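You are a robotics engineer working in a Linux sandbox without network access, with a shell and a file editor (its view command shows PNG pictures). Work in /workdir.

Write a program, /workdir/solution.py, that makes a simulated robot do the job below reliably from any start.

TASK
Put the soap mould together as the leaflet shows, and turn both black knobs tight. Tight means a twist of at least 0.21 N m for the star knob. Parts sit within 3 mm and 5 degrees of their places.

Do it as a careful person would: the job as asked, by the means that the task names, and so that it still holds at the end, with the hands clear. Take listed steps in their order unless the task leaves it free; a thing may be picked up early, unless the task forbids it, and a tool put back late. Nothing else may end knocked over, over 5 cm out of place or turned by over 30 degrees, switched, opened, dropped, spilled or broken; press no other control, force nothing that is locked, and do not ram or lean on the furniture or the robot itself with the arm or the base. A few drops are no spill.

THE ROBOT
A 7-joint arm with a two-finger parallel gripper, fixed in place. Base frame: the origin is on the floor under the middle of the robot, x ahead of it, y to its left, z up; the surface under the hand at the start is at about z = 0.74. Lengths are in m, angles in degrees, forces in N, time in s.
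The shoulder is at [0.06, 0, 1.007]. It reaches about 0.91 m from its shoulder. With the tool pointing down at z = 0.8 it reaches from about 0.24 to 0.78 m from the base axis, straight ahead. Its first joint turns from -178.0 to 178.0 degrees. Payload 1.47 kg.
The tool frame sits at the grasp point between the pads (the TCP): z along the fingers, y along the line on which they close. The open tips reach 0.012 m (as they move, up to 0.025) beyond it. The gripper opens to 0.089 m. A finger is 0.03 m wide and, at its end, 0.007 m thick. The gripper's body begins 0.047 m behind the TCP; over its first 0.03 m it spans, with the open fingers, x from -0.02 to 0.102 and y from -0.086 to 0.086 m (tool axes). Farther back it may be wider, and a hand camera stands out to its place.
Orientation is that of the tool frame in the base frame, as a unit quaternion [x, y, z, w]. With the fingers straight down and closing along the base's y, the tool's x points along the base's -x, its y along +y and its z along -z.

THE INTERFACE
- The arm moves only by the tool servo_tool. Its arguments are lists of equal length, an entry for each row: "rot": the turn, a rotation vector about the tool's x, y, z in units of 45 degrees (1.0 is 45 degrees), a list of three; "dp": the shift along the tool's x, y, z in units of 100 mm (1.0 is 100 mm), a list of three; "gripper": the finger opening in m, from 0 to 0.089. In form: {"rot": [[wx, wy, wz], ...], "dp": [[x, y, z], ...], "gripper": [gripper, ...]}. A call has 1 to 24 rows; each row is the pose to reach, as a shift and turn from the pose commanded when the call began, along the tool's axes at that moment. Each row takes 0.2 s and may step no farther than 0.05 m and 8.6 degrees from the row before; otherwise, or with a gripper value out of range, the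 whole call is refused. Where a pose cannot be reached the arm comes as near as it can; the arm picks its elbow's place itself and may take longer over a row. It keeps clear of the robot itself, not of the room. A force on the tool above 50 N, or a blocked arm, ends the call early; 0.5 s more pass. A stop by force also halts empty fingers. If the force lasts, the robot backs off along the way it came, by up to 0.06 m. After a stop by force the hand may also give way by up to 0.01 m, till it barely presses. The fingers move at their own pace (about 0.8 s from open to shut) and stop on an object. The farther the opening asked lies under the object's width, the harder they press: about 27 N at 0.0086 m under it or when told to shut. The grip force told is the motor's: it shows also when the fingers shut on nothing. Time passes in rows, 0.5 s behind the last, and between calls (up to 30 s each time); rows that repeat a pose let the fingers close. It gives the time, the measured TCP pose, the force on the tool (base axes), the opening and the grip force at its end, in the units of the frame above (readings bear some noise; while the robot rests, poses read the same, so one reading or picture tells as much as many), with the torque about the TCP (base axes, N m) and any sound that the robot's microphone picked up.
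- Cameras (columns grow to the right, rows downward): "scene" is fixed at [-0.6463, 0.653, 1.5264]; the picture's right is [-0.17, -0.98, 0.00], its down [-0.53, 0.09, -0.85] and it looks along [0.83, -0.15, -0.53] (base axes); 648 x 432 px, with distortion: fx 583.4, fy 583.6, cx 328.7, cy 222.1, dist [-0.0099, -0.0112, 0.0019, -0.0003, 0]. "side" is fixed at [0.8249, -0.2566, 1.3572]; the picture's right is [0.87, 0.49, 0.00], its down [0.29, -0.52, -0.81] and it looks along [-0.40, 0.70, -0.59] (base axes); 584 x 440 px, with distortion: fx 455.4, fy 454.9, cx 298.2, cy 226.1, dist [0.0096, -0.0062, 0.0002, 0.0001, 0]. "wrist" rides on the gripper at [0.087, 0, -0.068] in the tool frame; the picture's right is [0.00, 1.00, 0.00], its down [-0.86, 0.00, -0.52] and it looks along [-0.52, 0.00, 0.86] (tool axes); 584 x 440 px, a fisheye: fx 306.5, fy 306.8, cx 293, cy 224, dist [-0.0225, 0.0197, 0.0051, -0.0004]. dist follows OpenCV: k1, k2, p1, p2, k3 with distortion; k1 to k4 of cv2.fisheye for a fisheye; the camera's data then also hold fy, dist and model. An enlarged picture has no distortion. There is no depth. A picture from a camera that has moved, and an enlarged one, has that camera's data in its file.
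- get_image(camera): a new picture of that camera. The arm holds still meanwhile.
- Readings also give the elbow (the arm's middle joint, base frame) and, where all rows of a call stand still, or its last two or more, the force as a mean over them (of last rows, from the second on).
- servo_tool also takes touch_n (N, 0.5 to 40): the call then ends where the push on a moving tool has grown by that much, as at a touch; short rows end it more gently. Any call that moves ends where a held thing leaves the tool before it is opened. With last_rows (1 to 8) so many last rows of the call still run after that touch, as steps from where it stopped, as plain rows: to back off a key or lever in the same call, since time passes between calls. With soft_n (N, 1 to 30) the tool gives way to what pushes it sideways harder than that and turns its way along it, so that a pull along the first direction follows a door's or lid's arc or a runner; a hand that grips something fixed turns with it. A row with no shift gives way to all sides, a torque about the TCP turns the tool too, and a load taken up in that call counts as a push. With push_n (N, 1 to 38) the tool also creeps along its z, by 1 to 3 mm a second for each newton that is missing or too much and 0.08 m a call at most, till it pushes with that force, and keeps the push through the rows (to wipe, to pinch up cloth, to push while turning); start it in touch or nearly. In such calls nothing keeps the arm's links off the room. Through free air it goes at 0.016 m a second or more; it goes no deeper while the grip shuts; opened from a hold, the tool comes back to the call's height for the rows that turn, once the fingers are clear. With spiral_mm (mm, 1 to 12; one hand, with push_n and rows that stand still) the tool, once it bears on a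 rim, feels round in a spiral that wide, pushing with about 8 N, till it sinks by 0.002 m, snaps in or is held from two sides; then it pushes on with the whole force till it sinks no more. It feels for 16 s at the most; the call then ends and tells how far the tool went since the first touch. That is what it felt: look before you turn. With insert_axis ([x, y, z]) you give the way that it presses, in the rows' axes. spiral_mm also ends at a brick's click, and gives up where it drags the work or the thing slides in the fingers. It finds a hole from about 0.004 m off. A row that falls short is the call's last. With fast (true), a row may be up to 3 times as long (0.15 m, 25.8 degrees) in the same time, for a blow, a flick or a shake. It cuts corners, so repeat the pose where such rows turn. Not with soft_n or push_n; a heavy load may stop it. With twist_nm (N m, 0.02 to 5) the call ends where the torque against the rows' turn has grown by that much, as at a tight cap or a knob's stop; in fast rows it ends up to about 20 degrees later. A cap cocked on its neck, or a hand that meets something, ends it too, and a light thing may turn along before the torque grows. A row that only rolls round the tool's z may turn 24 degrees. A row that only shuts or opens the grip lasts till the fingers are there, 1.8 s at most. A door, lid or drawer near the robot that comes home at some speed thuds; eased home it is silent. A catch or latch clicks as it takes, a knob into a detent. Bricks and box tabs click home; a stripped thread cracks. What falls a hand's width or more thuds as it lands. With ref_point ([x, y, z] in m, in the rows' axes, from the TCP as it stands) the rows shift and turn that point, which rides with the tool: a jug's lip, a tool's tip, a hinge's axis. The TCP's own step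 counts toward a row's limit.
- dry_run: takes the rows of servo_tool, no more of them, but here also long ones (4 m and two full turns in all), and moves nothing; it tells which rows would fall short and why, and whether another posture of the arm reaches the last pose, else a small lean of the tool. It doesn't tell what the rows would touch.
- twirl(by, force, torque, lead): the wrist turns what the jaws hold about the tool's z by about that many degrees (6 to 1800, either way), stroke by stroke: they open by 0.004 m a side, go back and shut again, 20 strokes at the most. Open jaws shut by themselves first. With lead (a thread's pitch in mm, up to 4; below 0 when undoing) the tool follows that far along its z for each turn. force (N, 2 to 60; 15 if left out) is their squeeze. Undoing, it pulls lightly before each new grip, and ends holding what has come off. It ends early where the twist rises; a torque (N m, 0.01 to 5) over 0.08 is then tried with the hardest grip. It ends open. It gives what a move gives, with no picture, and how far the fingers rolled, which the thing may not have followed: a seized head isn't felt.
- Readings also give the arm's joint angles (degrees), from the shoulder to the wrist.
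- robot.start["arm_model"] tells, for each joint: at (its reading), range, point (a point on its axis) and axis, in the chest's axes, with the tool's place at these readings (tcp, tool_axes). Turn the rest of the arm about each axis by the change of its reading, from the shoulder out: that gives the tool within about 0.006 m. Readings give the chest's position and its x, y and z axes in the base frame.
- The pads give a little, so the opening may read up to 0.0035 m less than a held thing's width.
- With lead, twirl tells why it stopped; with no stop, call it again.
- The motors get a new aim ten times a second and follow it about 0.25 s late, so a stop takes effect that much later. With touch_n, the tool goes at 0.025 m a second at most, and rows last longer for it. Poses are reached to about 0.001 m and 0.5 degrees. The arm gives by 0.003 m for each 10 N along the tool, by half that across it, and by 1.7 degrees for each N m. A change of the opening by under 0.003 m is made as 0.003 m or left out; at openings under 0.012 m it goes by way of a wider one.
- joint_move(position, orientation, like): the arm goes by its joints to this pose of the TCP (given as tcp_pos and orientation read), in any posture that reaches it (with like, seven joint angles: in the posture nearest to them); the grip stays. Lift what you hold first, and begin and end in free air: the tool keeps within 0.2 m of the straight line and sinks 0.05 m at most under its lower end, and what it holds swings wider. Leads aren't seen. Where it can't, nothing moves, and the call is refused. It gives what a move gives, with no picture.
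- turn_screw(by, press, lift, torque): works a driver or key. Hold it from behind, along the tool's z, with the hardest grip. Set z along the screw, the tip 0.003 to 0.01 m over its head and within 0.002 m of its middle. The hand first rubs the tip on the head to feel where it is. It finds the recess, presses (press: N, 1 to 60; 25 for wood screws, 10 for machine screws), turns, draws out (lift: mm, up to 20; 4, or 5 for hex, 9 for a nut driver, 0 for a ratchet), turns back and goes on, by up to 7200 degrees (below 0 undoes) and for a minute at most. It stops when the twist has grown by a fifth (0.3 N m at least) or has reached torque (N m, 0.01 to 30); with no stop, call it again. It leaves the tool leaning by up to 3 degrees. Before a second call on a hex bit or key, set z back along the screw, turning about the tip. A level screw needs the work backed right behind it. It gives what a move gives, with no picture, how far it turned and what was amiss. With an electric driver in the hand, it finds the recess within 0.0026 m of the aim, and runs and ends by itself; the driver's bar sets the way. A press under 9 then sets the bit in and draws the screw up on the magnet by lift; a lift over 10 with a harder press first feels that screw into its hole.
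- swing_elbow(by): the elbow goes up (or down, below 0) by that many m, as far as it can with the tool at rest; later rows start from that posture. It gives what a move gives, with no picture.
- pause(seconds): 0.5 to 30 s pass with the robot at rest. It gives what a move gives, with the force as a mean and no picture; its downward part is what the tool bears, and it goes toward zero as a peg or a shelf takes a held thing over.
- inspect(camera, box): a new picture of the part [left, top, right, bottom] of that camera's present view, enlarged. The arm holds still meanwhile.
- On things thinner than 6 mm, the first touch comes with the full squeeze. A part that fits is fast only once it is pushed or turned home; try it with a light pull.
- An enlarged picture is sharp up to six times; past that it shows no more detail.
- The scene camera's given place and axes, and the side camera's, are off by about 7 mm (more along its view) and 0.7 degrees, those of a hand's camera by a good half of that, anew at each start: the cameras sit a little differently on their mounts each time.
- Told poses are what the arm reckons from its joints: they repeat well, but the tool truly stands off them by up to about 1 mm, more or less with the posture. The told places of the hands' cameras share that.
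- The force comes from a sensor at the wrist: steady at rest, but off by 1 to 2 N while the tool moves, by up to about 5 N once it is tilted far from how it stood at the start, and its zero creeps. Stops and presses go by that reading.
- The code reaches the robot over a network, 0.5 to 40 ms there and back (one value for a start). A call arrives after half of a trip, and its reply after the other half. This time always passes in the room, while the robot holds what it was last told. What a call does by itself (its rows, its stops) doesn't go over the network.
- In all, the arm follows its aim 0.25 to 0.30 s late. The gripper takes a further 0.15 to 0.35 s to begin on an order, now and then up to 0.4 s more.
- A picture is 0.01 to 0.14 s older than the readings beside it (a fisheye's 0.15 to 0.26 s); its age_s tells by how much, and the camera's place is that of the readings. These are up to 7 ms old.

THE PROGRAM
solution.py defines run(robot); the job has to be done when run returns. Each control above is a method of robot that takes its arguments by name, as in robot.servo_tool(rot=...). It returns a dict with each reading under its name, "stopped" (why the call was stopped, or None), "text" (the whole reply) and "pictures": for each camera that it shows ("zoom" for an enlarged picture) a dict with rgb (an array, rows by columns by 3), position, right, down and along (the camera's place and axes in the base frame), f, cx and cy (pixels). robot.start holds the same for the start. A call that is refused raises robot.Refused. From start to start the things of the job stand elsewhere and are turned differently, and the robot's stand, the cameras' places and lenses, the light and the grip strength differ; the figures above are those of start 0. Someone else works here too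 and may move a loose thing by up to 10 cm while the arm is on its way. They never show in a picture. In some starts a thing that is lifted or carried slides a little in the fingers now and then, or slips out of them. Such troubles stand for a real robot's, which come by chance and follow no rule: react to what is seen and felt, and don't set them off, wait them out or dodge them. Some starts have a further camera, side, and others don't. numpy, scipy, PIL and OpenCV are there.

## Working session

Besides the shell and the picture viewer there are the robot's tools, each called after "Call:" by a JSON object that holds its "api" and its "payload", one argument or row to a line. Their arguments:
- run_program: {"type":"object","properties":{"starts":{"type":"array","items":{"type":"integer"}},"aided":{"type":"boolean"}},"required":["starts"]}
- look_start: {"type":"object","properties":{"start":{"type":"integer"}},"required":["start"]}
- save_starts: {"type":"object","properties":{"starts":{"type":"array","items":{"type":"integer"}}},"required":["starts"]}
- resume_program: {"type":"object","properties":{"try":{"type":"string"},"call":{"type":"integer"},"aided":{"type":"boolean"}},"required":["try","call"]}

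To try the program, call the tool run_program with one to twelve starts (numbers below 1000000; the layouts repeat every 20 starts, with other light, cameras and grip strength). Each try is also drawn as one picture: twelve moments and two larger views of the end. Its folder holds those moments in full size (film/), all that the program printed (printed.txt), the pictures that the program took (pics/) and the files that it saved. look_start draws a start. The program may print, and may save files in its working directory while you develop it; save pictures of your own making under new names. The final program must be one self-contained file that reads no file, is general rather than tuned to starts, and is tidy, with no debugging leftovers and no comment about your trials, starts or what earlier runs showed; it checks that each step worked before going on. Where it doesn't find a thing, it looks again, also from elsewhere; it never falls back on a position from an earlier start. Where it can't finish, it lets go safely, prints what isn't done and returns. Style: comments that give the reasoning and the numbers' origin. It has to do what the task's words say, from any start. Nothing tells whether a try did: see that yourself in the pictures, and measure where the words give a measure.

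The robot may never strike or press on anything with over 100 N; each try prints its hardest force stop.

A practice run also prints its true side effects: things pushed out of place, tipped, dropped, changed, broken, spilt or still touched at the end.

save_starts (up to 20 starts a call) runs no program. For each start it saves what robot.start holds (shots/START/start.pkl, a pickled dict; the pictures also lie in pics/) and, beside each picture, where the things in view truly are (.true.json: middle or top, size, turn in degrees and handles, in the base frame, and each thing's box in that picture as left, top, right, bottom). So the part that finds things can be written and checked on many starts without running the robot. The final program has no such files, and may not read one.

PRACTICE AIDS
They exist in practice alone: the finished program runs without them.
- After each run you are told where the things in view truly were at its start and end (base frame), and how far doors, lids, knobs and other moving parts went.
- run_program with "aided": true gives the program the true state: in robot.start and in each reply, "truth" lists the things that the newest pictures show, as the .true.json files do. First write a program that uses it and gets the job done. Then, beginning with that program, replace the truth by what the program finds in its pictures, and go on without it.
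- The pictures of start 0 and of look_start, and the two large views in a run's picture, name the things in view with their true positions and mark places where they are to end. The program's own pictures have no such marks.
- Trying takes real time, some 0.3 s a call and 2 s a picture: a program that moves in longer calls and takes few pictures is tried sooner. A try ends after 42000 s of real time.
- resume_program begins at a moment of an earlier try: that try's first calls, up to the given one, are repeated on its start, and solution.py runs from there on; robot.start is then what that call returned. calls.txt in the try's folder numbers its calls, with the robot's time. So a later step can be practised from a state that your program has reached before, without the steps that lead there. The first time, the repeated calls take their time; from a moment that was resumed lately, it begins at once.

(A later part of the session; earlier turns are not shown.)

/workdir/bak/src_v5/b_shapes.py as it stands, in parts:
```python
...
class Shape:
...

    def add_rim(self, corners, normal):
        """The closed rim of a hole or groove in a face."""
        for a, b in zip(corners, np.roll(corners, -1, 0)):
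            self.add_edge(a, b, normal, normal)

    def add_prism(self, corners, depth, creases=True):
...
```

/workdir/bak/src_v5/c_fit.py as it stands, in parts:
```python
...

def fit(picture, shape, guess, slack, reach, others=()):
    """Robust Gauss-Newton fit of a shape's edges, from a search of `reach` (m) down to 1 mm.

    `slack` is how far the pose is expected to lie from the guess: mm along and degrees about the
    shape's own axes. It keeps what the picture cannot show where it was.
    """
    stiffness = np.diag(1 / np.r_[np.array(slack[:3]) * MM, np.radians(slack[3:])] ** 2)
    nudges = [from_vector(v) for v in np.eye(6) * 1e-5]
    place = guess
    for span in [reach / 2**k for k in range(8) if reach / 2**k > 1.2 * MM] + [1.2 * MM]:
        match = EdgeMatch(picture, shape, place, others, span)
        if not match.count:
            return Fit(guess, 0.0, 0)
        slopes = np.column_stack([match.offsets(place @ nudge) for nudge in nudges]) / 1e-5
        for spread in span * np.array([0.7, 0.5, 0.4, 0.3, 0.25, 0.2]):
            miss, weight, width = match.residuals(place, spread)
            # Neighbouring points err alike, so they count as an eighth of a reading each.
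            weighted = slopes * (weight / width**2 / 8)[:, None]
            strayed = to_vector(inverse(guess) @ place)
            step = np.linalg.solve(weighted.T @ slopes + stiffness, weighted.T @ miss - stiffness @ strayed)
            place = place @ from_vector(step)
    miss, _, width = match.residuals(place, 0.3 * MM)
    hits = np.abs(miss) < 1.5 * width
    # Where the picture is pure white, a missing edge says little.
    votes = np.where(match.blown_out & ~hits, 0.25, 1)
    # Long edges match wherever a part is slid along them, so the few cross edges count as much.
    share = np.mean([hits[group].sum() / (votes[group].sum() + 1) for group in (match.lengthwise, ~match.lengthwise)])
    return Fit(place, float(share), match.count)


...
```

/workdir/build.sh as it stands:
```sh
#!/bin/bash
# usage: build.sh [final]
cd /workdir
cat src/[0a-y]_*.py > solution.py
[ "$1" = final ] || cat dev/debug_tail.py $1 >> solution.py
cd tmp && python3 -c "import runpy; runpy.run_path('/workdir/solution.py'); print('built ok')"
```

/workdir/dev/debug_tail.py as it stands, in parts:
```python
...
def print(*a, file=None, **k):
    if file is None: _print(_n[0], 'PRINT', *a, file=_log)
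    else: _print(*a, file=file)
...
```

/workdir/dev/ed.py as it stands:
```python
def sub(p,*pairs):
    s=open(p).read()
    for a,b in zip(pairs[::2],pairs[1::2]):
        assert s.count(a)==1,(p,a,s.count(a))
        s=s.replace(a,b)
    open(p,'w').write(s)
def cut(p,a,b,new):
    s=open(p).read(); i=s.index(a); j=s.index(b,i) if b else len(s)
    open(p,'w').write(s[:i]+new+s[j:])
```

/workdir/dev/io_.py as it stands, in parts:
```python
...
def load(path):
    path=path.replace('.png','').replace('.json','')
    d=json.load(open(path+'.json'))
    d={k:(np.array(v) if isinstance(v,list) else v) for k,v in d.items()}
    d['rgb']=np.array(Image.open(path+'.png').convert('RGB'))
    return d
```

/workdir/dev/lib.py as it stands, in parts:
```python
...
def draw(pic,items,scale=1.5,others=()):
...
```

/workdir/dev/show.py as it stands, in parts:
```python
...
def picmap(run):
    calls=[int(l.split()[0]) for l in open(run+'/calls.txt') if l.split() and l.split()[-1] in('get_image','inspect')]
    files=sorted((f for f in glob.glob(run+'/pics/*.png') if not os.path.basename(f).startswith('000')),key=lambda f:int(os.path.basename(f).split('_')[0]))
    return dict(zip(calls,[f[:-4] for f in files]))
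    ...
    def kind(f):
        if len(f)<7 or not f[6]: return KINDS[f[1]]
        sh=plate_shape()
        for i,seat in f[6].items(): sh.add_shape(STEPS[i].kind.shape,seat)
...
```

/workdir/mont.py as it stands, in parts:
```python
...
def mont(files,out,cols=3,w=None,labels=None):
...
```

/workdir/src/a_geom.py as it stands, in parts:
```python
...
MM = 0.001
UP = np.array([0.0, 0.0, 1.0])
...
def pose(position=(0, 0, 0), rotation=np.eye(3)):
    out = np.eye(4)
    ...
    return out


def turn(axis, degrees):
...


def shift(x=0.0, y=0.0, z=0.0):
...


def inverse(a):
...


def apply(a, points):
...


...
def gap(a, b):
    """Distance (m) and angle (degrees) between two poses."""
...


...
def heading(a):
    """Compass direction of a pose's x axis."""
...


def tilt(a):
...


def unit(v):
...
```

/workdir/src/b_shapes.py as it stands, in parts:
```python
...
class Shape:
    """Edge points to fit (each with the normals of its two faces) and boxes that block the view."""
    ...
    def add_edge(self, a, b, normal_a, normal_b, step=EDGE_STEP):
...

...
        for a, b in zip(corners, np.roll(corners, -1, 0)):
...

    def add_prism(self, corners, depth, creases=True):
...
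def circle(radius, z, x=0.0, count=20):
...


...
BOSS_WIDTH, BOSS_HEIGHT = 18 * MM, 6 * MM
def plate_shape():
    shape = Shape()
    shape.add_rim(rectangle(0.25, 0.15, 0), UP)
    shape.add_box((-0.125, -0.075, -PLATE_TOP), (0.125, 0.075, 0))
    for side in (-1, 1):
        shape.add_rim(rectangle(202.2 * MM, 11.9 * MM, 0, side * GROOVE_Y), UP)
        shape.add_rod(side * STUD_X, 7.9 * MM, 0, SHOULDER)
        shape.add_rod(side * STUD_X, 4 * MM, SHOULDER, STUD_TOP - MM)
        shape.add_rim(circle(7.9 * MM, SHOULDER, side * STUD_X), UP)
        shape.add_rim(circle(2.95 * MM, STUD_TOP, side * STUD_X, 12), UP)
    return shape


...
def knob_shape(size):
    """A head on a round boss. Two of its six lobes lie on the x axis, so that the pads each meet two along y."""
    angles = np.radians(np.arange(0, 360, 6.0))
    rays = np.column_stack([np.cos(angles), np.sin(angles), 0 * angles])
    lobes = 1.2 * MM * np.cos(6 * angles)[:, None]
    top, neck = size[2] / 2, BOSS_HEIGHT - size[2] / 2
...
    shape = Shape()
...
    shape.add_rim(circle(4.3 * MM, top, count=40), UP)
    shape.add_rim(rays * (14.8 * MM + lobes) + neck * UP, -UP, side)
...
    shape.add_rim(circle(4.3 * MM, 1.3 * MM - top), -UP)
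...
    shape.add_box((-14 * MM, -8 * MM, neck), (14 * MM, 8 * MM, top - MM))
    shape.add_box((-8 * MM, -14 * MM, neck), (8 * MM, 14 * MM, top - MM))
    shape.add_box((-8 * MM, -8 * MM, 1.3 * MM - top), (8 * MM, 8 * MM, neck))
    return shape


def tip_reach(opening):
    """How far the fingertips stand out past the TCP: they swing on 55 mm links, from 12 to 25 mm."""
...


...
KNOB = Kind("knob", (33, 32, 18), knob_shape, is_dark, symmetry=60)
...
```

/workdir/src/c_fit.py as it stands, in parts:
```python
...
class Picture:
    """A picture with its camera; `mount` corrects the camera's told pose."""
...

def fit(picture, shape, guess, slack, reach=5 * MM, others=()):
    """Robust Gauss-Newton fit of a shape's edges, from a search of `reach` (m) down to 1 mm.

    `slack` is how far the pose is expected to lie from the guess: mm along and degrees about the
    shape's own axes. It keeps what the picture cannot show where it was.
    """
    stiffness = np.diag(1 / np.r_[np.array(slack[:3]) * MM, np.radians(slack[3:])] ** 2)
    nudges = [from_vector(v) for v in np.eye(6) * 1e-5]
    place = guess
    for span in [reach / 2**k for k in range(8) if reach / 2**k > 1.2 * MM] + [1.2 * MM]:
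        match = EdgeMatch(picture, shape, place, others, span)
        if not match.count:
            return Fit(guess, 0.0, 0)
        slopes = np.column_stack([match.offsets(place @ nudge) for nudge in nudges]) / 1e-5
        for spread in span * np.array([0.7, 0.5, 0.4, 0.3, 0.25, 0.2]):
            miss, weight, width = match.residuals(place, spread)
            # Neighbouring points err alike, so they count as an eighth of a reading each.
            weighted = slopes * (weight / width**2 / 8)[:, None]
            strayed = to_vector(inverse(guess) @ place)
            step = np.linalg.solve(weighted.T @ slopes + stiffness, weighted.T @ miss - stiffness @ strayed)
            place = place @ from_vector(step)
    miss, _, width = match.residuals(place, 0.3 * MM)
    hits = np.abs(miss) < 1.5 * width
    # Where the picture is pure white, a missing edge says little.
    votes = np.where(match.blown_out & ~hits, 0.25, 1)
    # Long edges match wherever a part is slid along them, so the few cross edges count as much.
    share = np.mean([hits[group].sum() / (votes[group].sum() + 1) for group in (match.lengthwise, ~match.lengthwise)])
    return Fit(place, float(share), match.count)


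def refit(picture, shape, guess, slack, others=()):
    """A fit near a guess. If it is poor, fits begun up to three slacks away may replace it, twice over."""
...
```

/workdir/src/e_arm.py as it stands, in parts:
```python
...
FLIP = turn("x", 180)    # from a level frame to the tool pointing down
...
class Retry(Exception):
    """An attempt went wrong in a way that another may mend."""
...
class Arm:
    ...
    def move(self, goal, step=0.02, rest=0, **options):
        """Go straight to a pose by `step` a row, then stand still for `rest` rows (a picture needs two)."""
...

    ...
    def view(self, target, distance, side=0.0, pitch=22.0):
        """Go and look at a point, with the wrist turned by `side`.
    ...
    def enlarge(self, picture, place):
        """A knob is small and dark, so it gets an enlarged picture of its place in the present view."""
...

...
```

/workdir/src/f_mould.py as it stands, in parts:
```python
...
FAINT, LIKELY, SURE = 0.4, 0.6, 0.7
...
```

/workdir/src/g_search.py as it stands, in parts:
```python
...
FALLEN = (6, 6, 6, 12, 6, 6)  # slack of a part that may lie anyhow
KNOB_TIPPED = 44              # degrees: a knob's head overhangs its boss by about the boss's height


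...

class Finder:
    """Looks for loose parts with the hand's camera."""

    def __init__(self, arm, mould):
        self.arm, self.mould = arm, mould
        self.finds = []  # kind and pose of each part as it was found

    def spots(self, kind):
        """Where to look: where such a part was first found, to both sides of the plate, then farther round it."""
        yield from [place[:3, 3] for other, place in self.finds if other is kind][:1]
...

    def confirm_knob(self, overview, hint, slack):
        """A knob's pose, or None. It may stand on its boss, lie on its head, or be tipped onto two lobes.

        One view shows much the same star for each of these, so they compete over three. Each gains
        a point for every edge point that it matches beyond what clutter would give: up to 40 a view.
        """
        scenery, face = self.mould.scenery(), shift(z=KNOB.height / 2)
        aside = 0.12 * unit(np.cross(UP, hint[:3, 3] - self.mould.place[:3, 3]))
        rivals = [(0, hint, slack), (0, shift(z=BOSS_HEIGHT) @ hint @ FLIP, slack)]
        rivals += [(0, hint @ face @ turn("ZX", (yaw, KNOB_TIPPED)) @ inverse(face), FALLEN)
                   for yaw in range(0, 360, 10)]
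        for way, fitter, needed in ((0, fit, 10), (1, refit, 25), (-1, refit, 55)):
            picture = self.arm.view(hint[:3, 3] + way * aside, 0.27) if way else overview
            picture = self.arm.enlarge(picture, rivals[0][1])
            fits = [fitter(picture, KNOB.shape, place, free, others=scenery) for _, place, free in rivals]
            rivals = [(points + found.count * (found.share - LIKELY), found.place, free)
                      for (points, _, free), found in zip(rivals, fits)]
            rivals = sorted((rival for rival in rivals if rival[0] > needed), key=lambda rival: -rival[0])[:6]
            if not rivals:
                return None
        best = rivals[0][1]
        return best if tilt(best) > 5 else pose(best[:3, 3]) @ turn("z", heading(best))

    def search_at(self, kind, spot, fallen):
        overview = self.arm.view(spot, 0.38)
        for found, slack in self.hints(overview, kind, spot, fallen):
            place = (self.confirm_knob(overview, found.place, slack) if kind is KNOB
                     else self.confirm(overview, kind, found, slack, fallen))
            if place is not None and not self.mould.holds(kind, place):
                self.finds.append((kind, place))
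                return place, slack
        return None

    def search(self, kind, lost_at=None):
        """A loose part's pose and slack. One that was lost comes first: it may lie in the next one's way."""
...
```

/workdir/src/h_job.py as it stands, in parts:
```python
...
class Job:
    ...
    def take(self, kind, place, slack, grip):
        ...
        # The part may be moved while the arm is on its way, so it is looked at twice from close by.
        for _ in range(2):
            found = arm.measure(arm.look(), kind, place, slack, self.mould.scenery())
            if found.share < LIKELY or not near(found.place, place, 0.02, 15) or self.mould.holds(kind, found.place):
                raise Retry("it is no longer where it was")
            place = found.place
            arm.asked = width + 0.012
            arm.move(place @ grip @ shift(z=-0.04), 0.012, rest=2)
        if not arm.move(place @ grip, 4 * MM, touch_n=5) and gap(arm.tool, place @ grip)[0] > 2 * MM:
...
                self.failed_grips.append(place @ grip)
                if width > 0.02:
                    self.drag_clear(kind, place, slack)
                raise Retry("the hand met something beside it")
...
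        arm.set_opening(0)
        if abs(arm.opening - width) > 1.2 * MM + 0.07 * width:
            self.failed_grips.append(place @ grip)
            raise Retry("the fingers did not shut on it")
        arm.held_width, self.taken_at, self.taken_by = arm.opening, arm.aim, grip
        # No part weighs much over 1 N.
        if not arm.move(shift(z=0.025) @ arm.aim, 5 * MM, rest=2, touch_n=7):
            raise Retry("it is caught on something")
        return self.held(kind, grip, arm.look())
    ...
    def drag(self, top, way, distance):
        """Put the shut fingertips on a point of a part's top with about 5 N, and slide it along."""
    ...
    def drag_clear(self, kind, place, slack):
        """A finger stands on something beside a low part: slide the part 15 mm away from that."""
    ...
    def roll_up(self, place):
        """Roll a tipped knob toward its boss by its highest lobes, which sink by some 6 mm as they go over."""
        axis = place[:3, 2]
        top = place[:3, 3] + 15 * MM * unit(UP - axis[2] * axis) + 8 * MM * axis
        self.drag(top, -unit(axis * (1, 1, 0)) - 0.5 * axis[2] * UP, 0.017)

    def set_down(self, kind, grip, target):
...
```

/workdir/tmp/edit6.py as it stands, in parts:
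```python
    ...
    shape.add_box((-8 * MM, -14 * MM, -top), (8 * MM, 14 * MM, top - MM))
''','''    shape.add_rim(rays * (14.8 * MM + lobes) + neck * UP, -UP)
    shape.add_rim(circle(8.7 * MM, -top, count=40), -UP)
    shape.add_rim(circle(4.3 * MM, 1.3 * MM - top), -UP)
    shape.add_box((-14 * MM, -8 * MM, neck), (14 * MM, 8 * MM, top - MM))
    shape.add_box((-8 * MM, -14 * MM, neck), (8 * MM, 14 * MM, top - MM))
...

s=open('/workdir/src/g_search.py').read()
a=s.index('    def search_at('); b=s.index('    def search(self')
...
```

View /workdir/tmp/m.png

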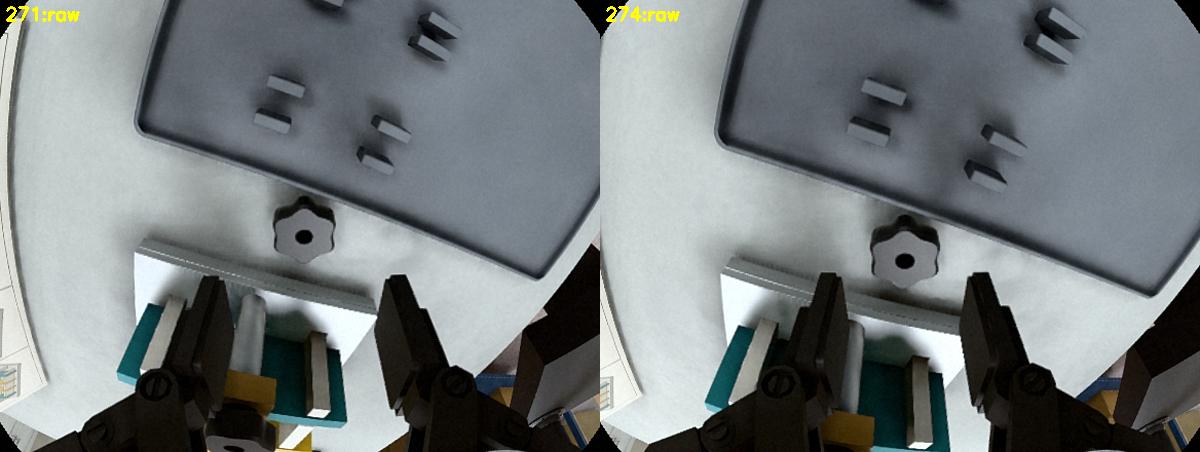

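```bash
cd /workdir && python3 - <<'EOF'
import sys; sys.path.append('dev')
from ed import *
sub('src/b_shapes.py','''    def add_rim(self, corners, normal):
        """The closed rim of a hole or groove in a face."""
        for a, b in zip(corners, np.roll(corners, -1, 0)):
            self.add_edge(a, b, normal, normal)
''','''    def add_rim(self, corners, normal, wall=(0, 0, 0)):
        """The closed rim of a face, or of a hole or groove in it."""
        for a, b in zip(corners, np.roll(corners, -1, 0)):
            self.add_edge(a, b, normal, wall)
''','''    shape = Shape()
    shape.add_rim(rays * (14.35 * MM + lobes) + top * UP, UP)
''','''    # So short a normal faces the eye only within 40 degrees: these edges serve for a knob on its side.
    side = (0, 0.04, 0)
    shape = Shape()
    shape.add_rim(rays * (14.35 * MM + lobes) + top * UP, UP, side)
''','''neck * UP, -UP)
    shape.add_rim(circle(8.7 * MM, -top, count=40), -UP)
    shape.add_rim(circle(4.3 * MM, 1.3 * MM - top), -UP)
''','''neck * UP, -UP, side)
    shape.add_rim(circle(8.7 * MM, -top, count=40), -UP, side)
    shape.add_rim(circle(4.3 * MM, 1.3 * MM - top), -UP)
    for x, low, high in ((16.4 * MM, neck, top), (BOSS_WIDTH / 2, -top, neck)):
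        for way in (-1, 1):
            shape.add_edge((way * x, 0, low), (way * x, 0, high), side, side)
''')
sub('src/h_job.py','''        if not arm.move(place @ grip, 4 * MM, touch_n=5) and gap(arm.tool, place @ grip)[0] > 2 * MM:
            self.failed_grips.append(place @ grip)
            if width > 0.02:
                self.drag_clear(kind, place, slack)
            raise Retry("the hand met something beside it")
''','''        if not arm.move(place @ grip, 4 * MM, touch_n=5) and gap(arm.tool, place @ grip)[0] > 2 * MM:
            # Where a rim holds the fingers up, the top 4 mm of a knob will do.
            tips = apply(inverse(place) @ arm.tool, (0, 0, tip_reach(arm.opening)))
            if kind is not KNOB or width == BOSS_WIDTH or tips[2] > kind.height / 2 - 4 * MM:
                self.failed_grips.append(place @ grip)
                if width > 0.02:
                    self.drag_clear(kind, place, slack)
                raise Retry("the hand met something beside it")
            arm.move(shift(z=1.5 * MM) @ arm.tool, rest=1)
            grip = inverse(place) @ arm.tool
''')
EOF
cat > dev/knobtest2.py <<'EOF'
# offline: first-view scores of the on-side rivals for every hint in a run
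from show import *
import re
from multiprocessing import Pool
TR={21:(695,97,760),26:(710,147,760)}
def hints(s):
    run=f'runs/027_start{s}'; fits=pickle.load(open(run+'/fits.pkl','rb')); last=None; out=[]; pm=picmap(run)
    for l in open(run+'/log.txt'):
        n=int(l.split()[0]) if l.split()[0].isdigit() else 0
        if 'find hints' in l: last=n; ov=n
        m=re.search(r'confirm_knob \[(.*?)\] None',l)
        if m and last is not None:
            x=np.array(m[1].split(),float)*MM
            h=min((f[2] for f in fits if f[0]==ov),key=lambda p:np.linalg.norm(p[:3,3]-x))
            out.append((s,last+1,pose(x,h[:3,:3]),n-last)); last=n if n==last+1 else None
    return out
def one(a):
    s,c,hint,k=a; run=f'runs/027_start{s}'; fits=pickle.load(open(run+'/fits.pkl','rb'))
    pic=Picture(load(picmap(run)[c])); f0=[f for f in fits if f[0]<c][-1]; told=Picture(load(picmap(run)[f0[0]])).told
    pic.camera=pic.told@inverse(told)@f0[3]
    face=shift(z=.009); t=np.array(TR[s])*MM; eye=pic.camera[:3,3]; ray=unit((hint@face)[:3,3]-eye); off=np.linalg.norm(np.cross(t-eye,ray))*1000
    F=[fit(pic,KNOB.shape,hint@face@turn('ZX',(y,90))@shift(z=-d*MM),FALLEN) for y in range(0,360,10) for d in (8,3,-2)]
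    f=max(F,key=lambda f:f.count*(f.share-LIKELY))
    return s,c,off,hint[2,3]*1000,f.count*(f.share-LIKELY),f.share,f.count,f.place,draw(pic,[(KNOB.shape,f.place)],300/pic.size[0])
if __name__=='__main__':
    R=Pool(4).map(one,hints(21)+hints(26))
    T=[r for r in R if r[2]<12]; Fa=sorted((r for r in R if r[2]>=12),key=lambda r:-r[4])
    for r in T+Fa[:8]: print(*r[:2],f'off {r[2]:.0f} z {r[3]:.0f} pts {r[4]:.0f} {r[5]:.2f} n{r[6]}',(r[7][:3,3]*1000).round(),f't{tilt(r[7]):.0f} d{np.degrees(np.arctan2(r[7][1,2],r[7][0,2])):.0f}')
    print(len(T),len(Fa),np.percentile([r[4] for r in Fa],[25,50,75]))
    mont([r[8] for r in T[:3]+T[-2:]+Fa[:5]],'/workdir/tmp/m.png',5,300)
EOF
python3 dev/knobtest2.py
```

```text
21 273 off 1 z 768 pts -2 0.59 n168 [688.  99. 774.] t89 d-20
21 275 off 11 z 822 pts -20 0.48 n167 [662. 111. 831.] t86 d-4
21 285 off 6 z 751 pts 9 0.65 n161 [694.  93. 760.] t84 d-23
21 286 off 6 z 839 pts -3 0.58 n154 [665.  83. 848.] t84 d87
21 291 off 8 z 754 pts 12 0.68 n165 [693.  94. 761.] t88 d-17
21 304 off 6 z 754 pts 16 0.69 n173 [697. 106. 766.] t89 d-15
21 335 off 4 z 754 pts 54 0.94 n161 [694.  96. 768.] t92 d-18
21 346 off 8 z 766 pts 1 0.60 n150 [689.  90. 777.] t86 d-20
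21 347 off 7 z 822 pts 0 0.60 n173 [686.  85. 831.] t88 d-113
21 353 off 7 z 823 pts 4 0.62 n160 [686. 119. 831.] t85 d-18
21 354 off 9 z 750 pts -10 0.54 n161 [690.  95. 761.] t90 d-124
21 364 off 7 z 754 pts 13 0.67 n188 [691. 108. 761.] t97 d144
21 376 off 6 z 839 pts -4 0.57 n166 [661.  91. 846.] t91 d144
21 377 off 7 z 767 pts 15 0.69 n167 [688.  96. 777.] t89 d-20
21 403 off 8 z 753 pts 14 0.69 n161 [693.  91. 766.] t92 d-16
21 404 off 7 z 822 pts 2 0.61 n199 [692.  84. 830.] t93 d-29
26 262 off 7 z 766 pts -4 0.58 n179 [710. 155. 776.] t86 d-62
26 271 off 3 z 752 pts 54 0.91 n174 [709. 148. 765.] t90 d146
26 276 off 7 z 767 pts 50 0.91 n161 [706. 143. 775.] t90 d146
26 277 off 12 z 839 pts -0 0.60 n162 [682. 118. 847.] t85 d107
26 284 off 4 z 754 pts 57 0.90 n191 [709. 147. 767.] t90 d146
26 294 off 7 z 754 pts 48 0.87 n179 [714. 153. 766.] t91 d146
26 303 off 10 z 754 pts 16 0.70 n154 [712. 158. 765.] t82 d-40
26 335 off 5 z 767 pts 52 0.92 n163 [709. 143. 774.] t89 d146
26 341 off 9 z 767 pts 8 0.65 n161 [712. 154. 775.] t86 d-31
26 344 off 6 z 822 pts 8 0.64 n187 [704. 149. 831.] t90 d144
26 357 off 7 z 752 pts 33 0.77 n193 [709. 155. 763.] t88 d-34
26 369 off 4 z 841 pts -8 0.55 n150 [678. 122. 850.] t95 d138
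26 401 off 6 z 823 pts -7 0.56 n165 [709. 118. 832.] t89 d-51
26 402 off 6 z 767 pts 35 0.82 n160 [709. 141. 774.] t89 d146
26 308 off 738 z 754 pts 30 0.77 n174 [  2. 569. 764.] t93 d-21
26 378 off 737 z 751 pts 26 0.75 n173 [  0. 568. 759.] t94 d-30
21 316 off 793 z 754 pts 23 0.73 n169 [-61. 569. 763.] t96 d-12
21 384 off 697 z 840 pts 16 0.69 n168 [ 87. 440. 850.] t91 d-105
26 352 off 667 z 822 pts 9 0.66 n163 [134. 491. 830.] t91 d-25
26 408 off 718 z 751 pts 7 0.64 n174 [183. 641. 756.] t85 d-59
21 413 off 866 z 840 pts 7 0.64 n171 [-54. 521. 849.] t91 d44
26 398 off 324 z 822 pts 6 0.64 n158 [390. 188. 830.] t95 d123
30 130 [-21.04 -12.96  -3.42]
```

View /workdir/tmp/m.png

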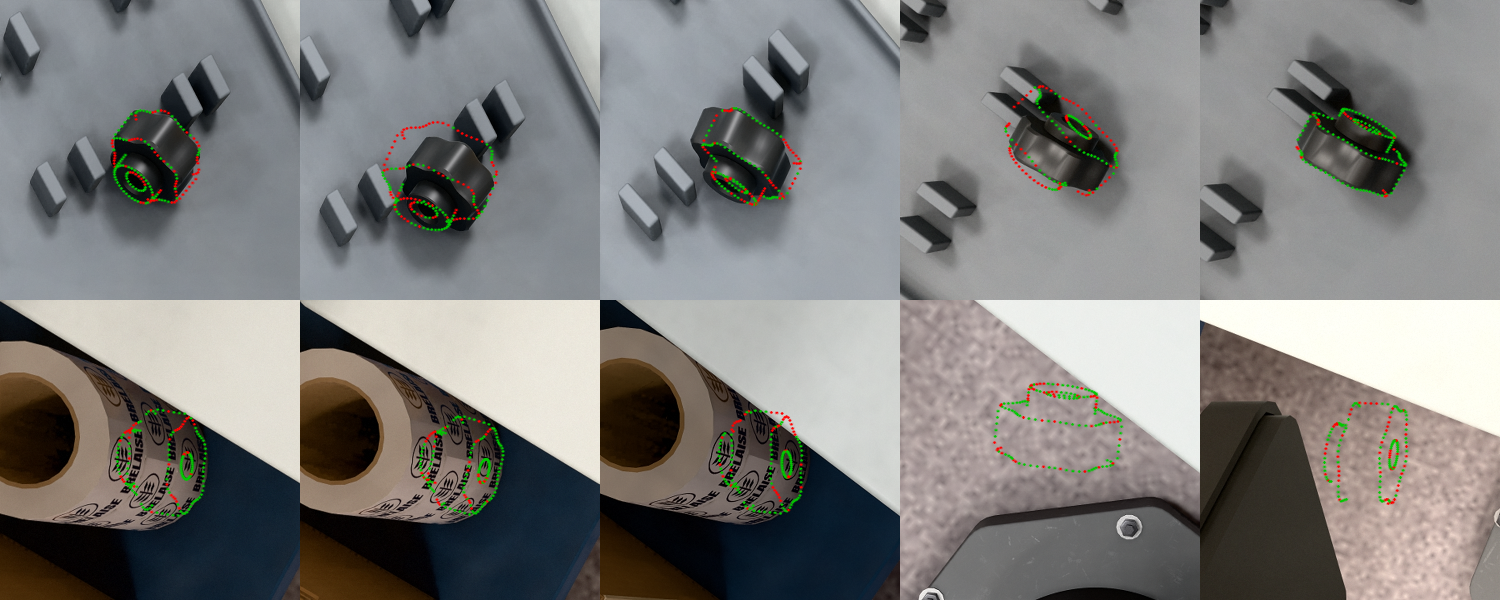

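```bash
cd /workdir && python3 - <<'EOF'
import sys; sys.path.append('dev')
from ed import *
cut('src/g_search.py','    def confirm_knob(','    def search_at(','''    def confirm_knob(self, overview, hint, slack):
        """A knob's pose, or None. One view shows much the same star however it lies, so the ways compete over three.

        Each gains what its share exceeds that of clutter by: 0.3 to 0.4 a view if it is right.
        """
        scenery, picture = self.mould.scenery(), self.arm.enlarge(overview, hint)
        aside = 0.12 * unit(np.cross(UP, hint[:3, 3] - self.mould.place[:3, 3]))

        def gain(found):
            return (found.share - LIKELY) * min(1, found.count / 100)

        def best_of(rivals, needed):
            return sorted((rival for rival in rivals if rival[0] > needed), key=lambda rival: -rival[0])[:8]

        fits = [(fit(picture, KNOB.shape, guess, free, 5 * MM, scenery), free) for guess, free in knob_rests(hint, slack)]
        rivals = best_of([(gain(found), found.place, free) for found, free in fits if found.count > 50], -0.05)
        for way, needed in ((0, 0.15), (1, 0.3), (-1, 0.6)):
            if way:
                picture = self.arm.enlarge(self.arm.view(hint[:3, 3] + way * aside, 0.27), rivals[0][1])
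            fits = [refit(picture, KNOB.shape, place, free, scenery) for _, place, free in rivals]
            rivals = best_of([(abs(way) * points + gain(found), found.place, free)
                              for (points, _, free), found in zip(rivals, fits)], needed)
            if not rivals:
                return None
        best = rivals[0][1]
        return best if tilt(best) > 5 else pose(best[:3, 3]) @ turn("z", heading(best))

''')
sub('src/g_search.py','''KNOB_TIPPED = 44              # degrees: a knob's head overhangs its boss by about the boss's height
''','','''class Finder:
''','''def knob_rests(hint, slack):
    """How a knob may lie that looks as if it stood at `hint`, each way with its slack.

    It stands on its boss, lies on its head, leans by 44 degrees on boss and lobes, or lies on its side,
    where the hint tells little about its place along its axis.
    """
    face = hint @ shift(z=KNOB.height / 2)
    return [(hint, slack), (shift(z=BOSS_HEIGHT) @ hint @ FLIP, slack)] + [
        (face @ turn("ZX", (yaw, tipped)) @ shift(z=-depth * MM), FALLEN)
        for tipped, depth in ((44, 9), (90, 8), (90, 3), (90, -2)) for yaw in range(0, 360, 10)]


class Finder:
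''')
sub('src/c_fit.py','def fit(picture, shape, guess, slack, reach=5 * MM, others=()):','def fit(picture, shape, guess, slack, reach, others=()):')
sub('src/g_search.py','''        fits = [(fit(picture, KNOB.shape, guess, free, 5 * MM, scenery), free) for guess, free in knob_rests(hint, slack)]
        rivals = best_of([(gain(found), found.place, free) for found, free in fits if found.count > 50], -0.05)
''','''        fits = [(fit(picture, KNOB.shape, rest, free, 5 * MM, scenery), free) for rest, free in knob_rests(hint, slack)]
        rivals = best_of([(gain(found), found.place, free) for found, free in fits if found.count > 50], -0.05)
        rivals = [(0, place, free) for _, place, free in rivals]
''','abs(way) * points + gain','points + gain')
sub('dev/knobtest2.py','''    F=[fit(pic,KNOB.shape,hint@face@turn('ZX',(y,90))@shift(z=-d*MM),FALLEN) for y in range(0,360,10) for d in (8,3,-2)]
    f=max(F,key=lambda f:f.count*(f.share-LIKELY))
    return s,c,off,hint[2,3]*1000,f.count*(f.share-LIKELY),''','''    g=lambda f:min(100,f.count)*(f.share-LIKELY)
    F=sorted(((fit(pic,KNOB.shape,r,fr,5*MM),fr) for r,fr in knob_rests(hint,(6,6,6,4,4,10))),key=lambda a:-g(a[0]))[:8]
    F=[refit(pic,KNOB.shape,f.place,fr) if g(f)>-5 else f for f,fr in F]
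    f=max(F,key=g)
    return s,c,off,hint[2,3]*1000,g(f),''')
EOF
time python3 dev/knobtest2.py | awk '$6<800 || $4>12' | cut -c1-80
```

```text
21 273 off 1 z 768 pts 23 0.83 n159 [690.  98. 770.] t89 d-18
21 285 off 6 z 751 pts 33 0.93 n167 [692.  96. 765.] t89 d-18
21 291 off 8 z 754 pts 32 0.92 n168 [692.  95. 770.] t89 d-18
21 304 off 6 z 754 pts 31 0.91 n173 [696. 106. 780.] t88 d-17
21 335 off 4 z 754 pts 35 0.95 n162 [694.  95. 770.] t92 d-18
21 346 off 8 z 766 pts 31 0.91 n169 [692.  95. 772.] t89 d-18
21 354 off 9 z 750 pts -6 0.54 n100 [687.  88. 754.] t39 d89
21 364 off 7 z 754 pts 30 0.90 n173 [697. 107. 781.] t88 d-17
21 377 off 7 z 767 pts 31 0.91 n164 [690.  96. 770.] t89 d-18
21 403 off 8 z 753 pts 34 0.94 n161 [694.  95. 769.] t92 d-18
26 262 off 7 z 766 pts -3 0.57 n179 [709. 155. 778.] t86 d-61
26 271 off 3 z 752 pts 32 0.92 n170 [708. 149. 767.] t90 d146
26 276 off 7 z 767 pts 32 0.92 n161 [706. 144. 774.] t90 d146
26 284 off 4 z 754 pts 31 0.91 n187 [709. 147. 767.] t90 d146
26 294 off 7 z 754 pts 34 0.94 n154 [712. 150. 779.] t89 d146
26 303 off 10 z 754 pts 13 0.73 n155 [712. 157. 766.] t82 d-40
26 335 off 5 z 767 pts 34 0.94 n163 [709. 144. 772.] t89 d146
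26 341 off 9 z 767 pts 28 0.88 n189 [709. 148. 771.] t90 d146
26 357 off 7 z 752 pts 34 0.94 n160 [712. 149. 773.] t89 d146
26 402 off 6 z 767 pts 25 0.85 n161 [709. 142. 771.] t89 d146
26 378 off 737 z 751 pts 20 0.80 n165 [  0. 570. 760.] t96 d-12
26 308 off 738 z 754 pts 18 0.78 n166 [  1. 571. 762.] t96 d14
21 316 off 793 z 754 pts 16 0.76 n100 [-68. 565. 757.] t44 d14
26 328 off 719 z 754 pts 15 0.75 n161 [184. 640. 741.] t84 d-59
26 274 off 258 z 820 pts 14 0.74 n179 [460.  98. 829.] t98 d-91
26 408 off 718 z 751 pts 14 0.74 n160 [184. 641. 739.] t84 d-59
21 384 off 697 z 840 pts 13 0.73 n100 [ 79. 433. 841.] t45 d-7
21 340 off 741 z 753 pts 13 0.73 n178 [135. 601. 742.] t81 d-52
30 130 [-10.99  -5.84   1.16]
real	2m33.047s
user	4m53.215s
sys	0m0.647s
```

```bash
cd /workdir && python3 - <<'EOF'
import sys; sys.path.append('dev')
from ed import *
sub('src/h_job.py','''        self.drag(top, -unit(axis * (1, 1, 0)) - 0.5 * axis[2] * UP, 0.017)
''','''        # Its height is known to some 8 mm only; the touch finds it.
        self.drag(top - 8 * MM * UP, -unit(axis * (1, 1, 0)) - 0.5 * axis[2] * UP, 0.017)
''')
EOF
./build.sh dev/drop_tail.py; awk 'length>120{print FILENAME": "FNR}' src/*.py
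```

```text
built ok
```

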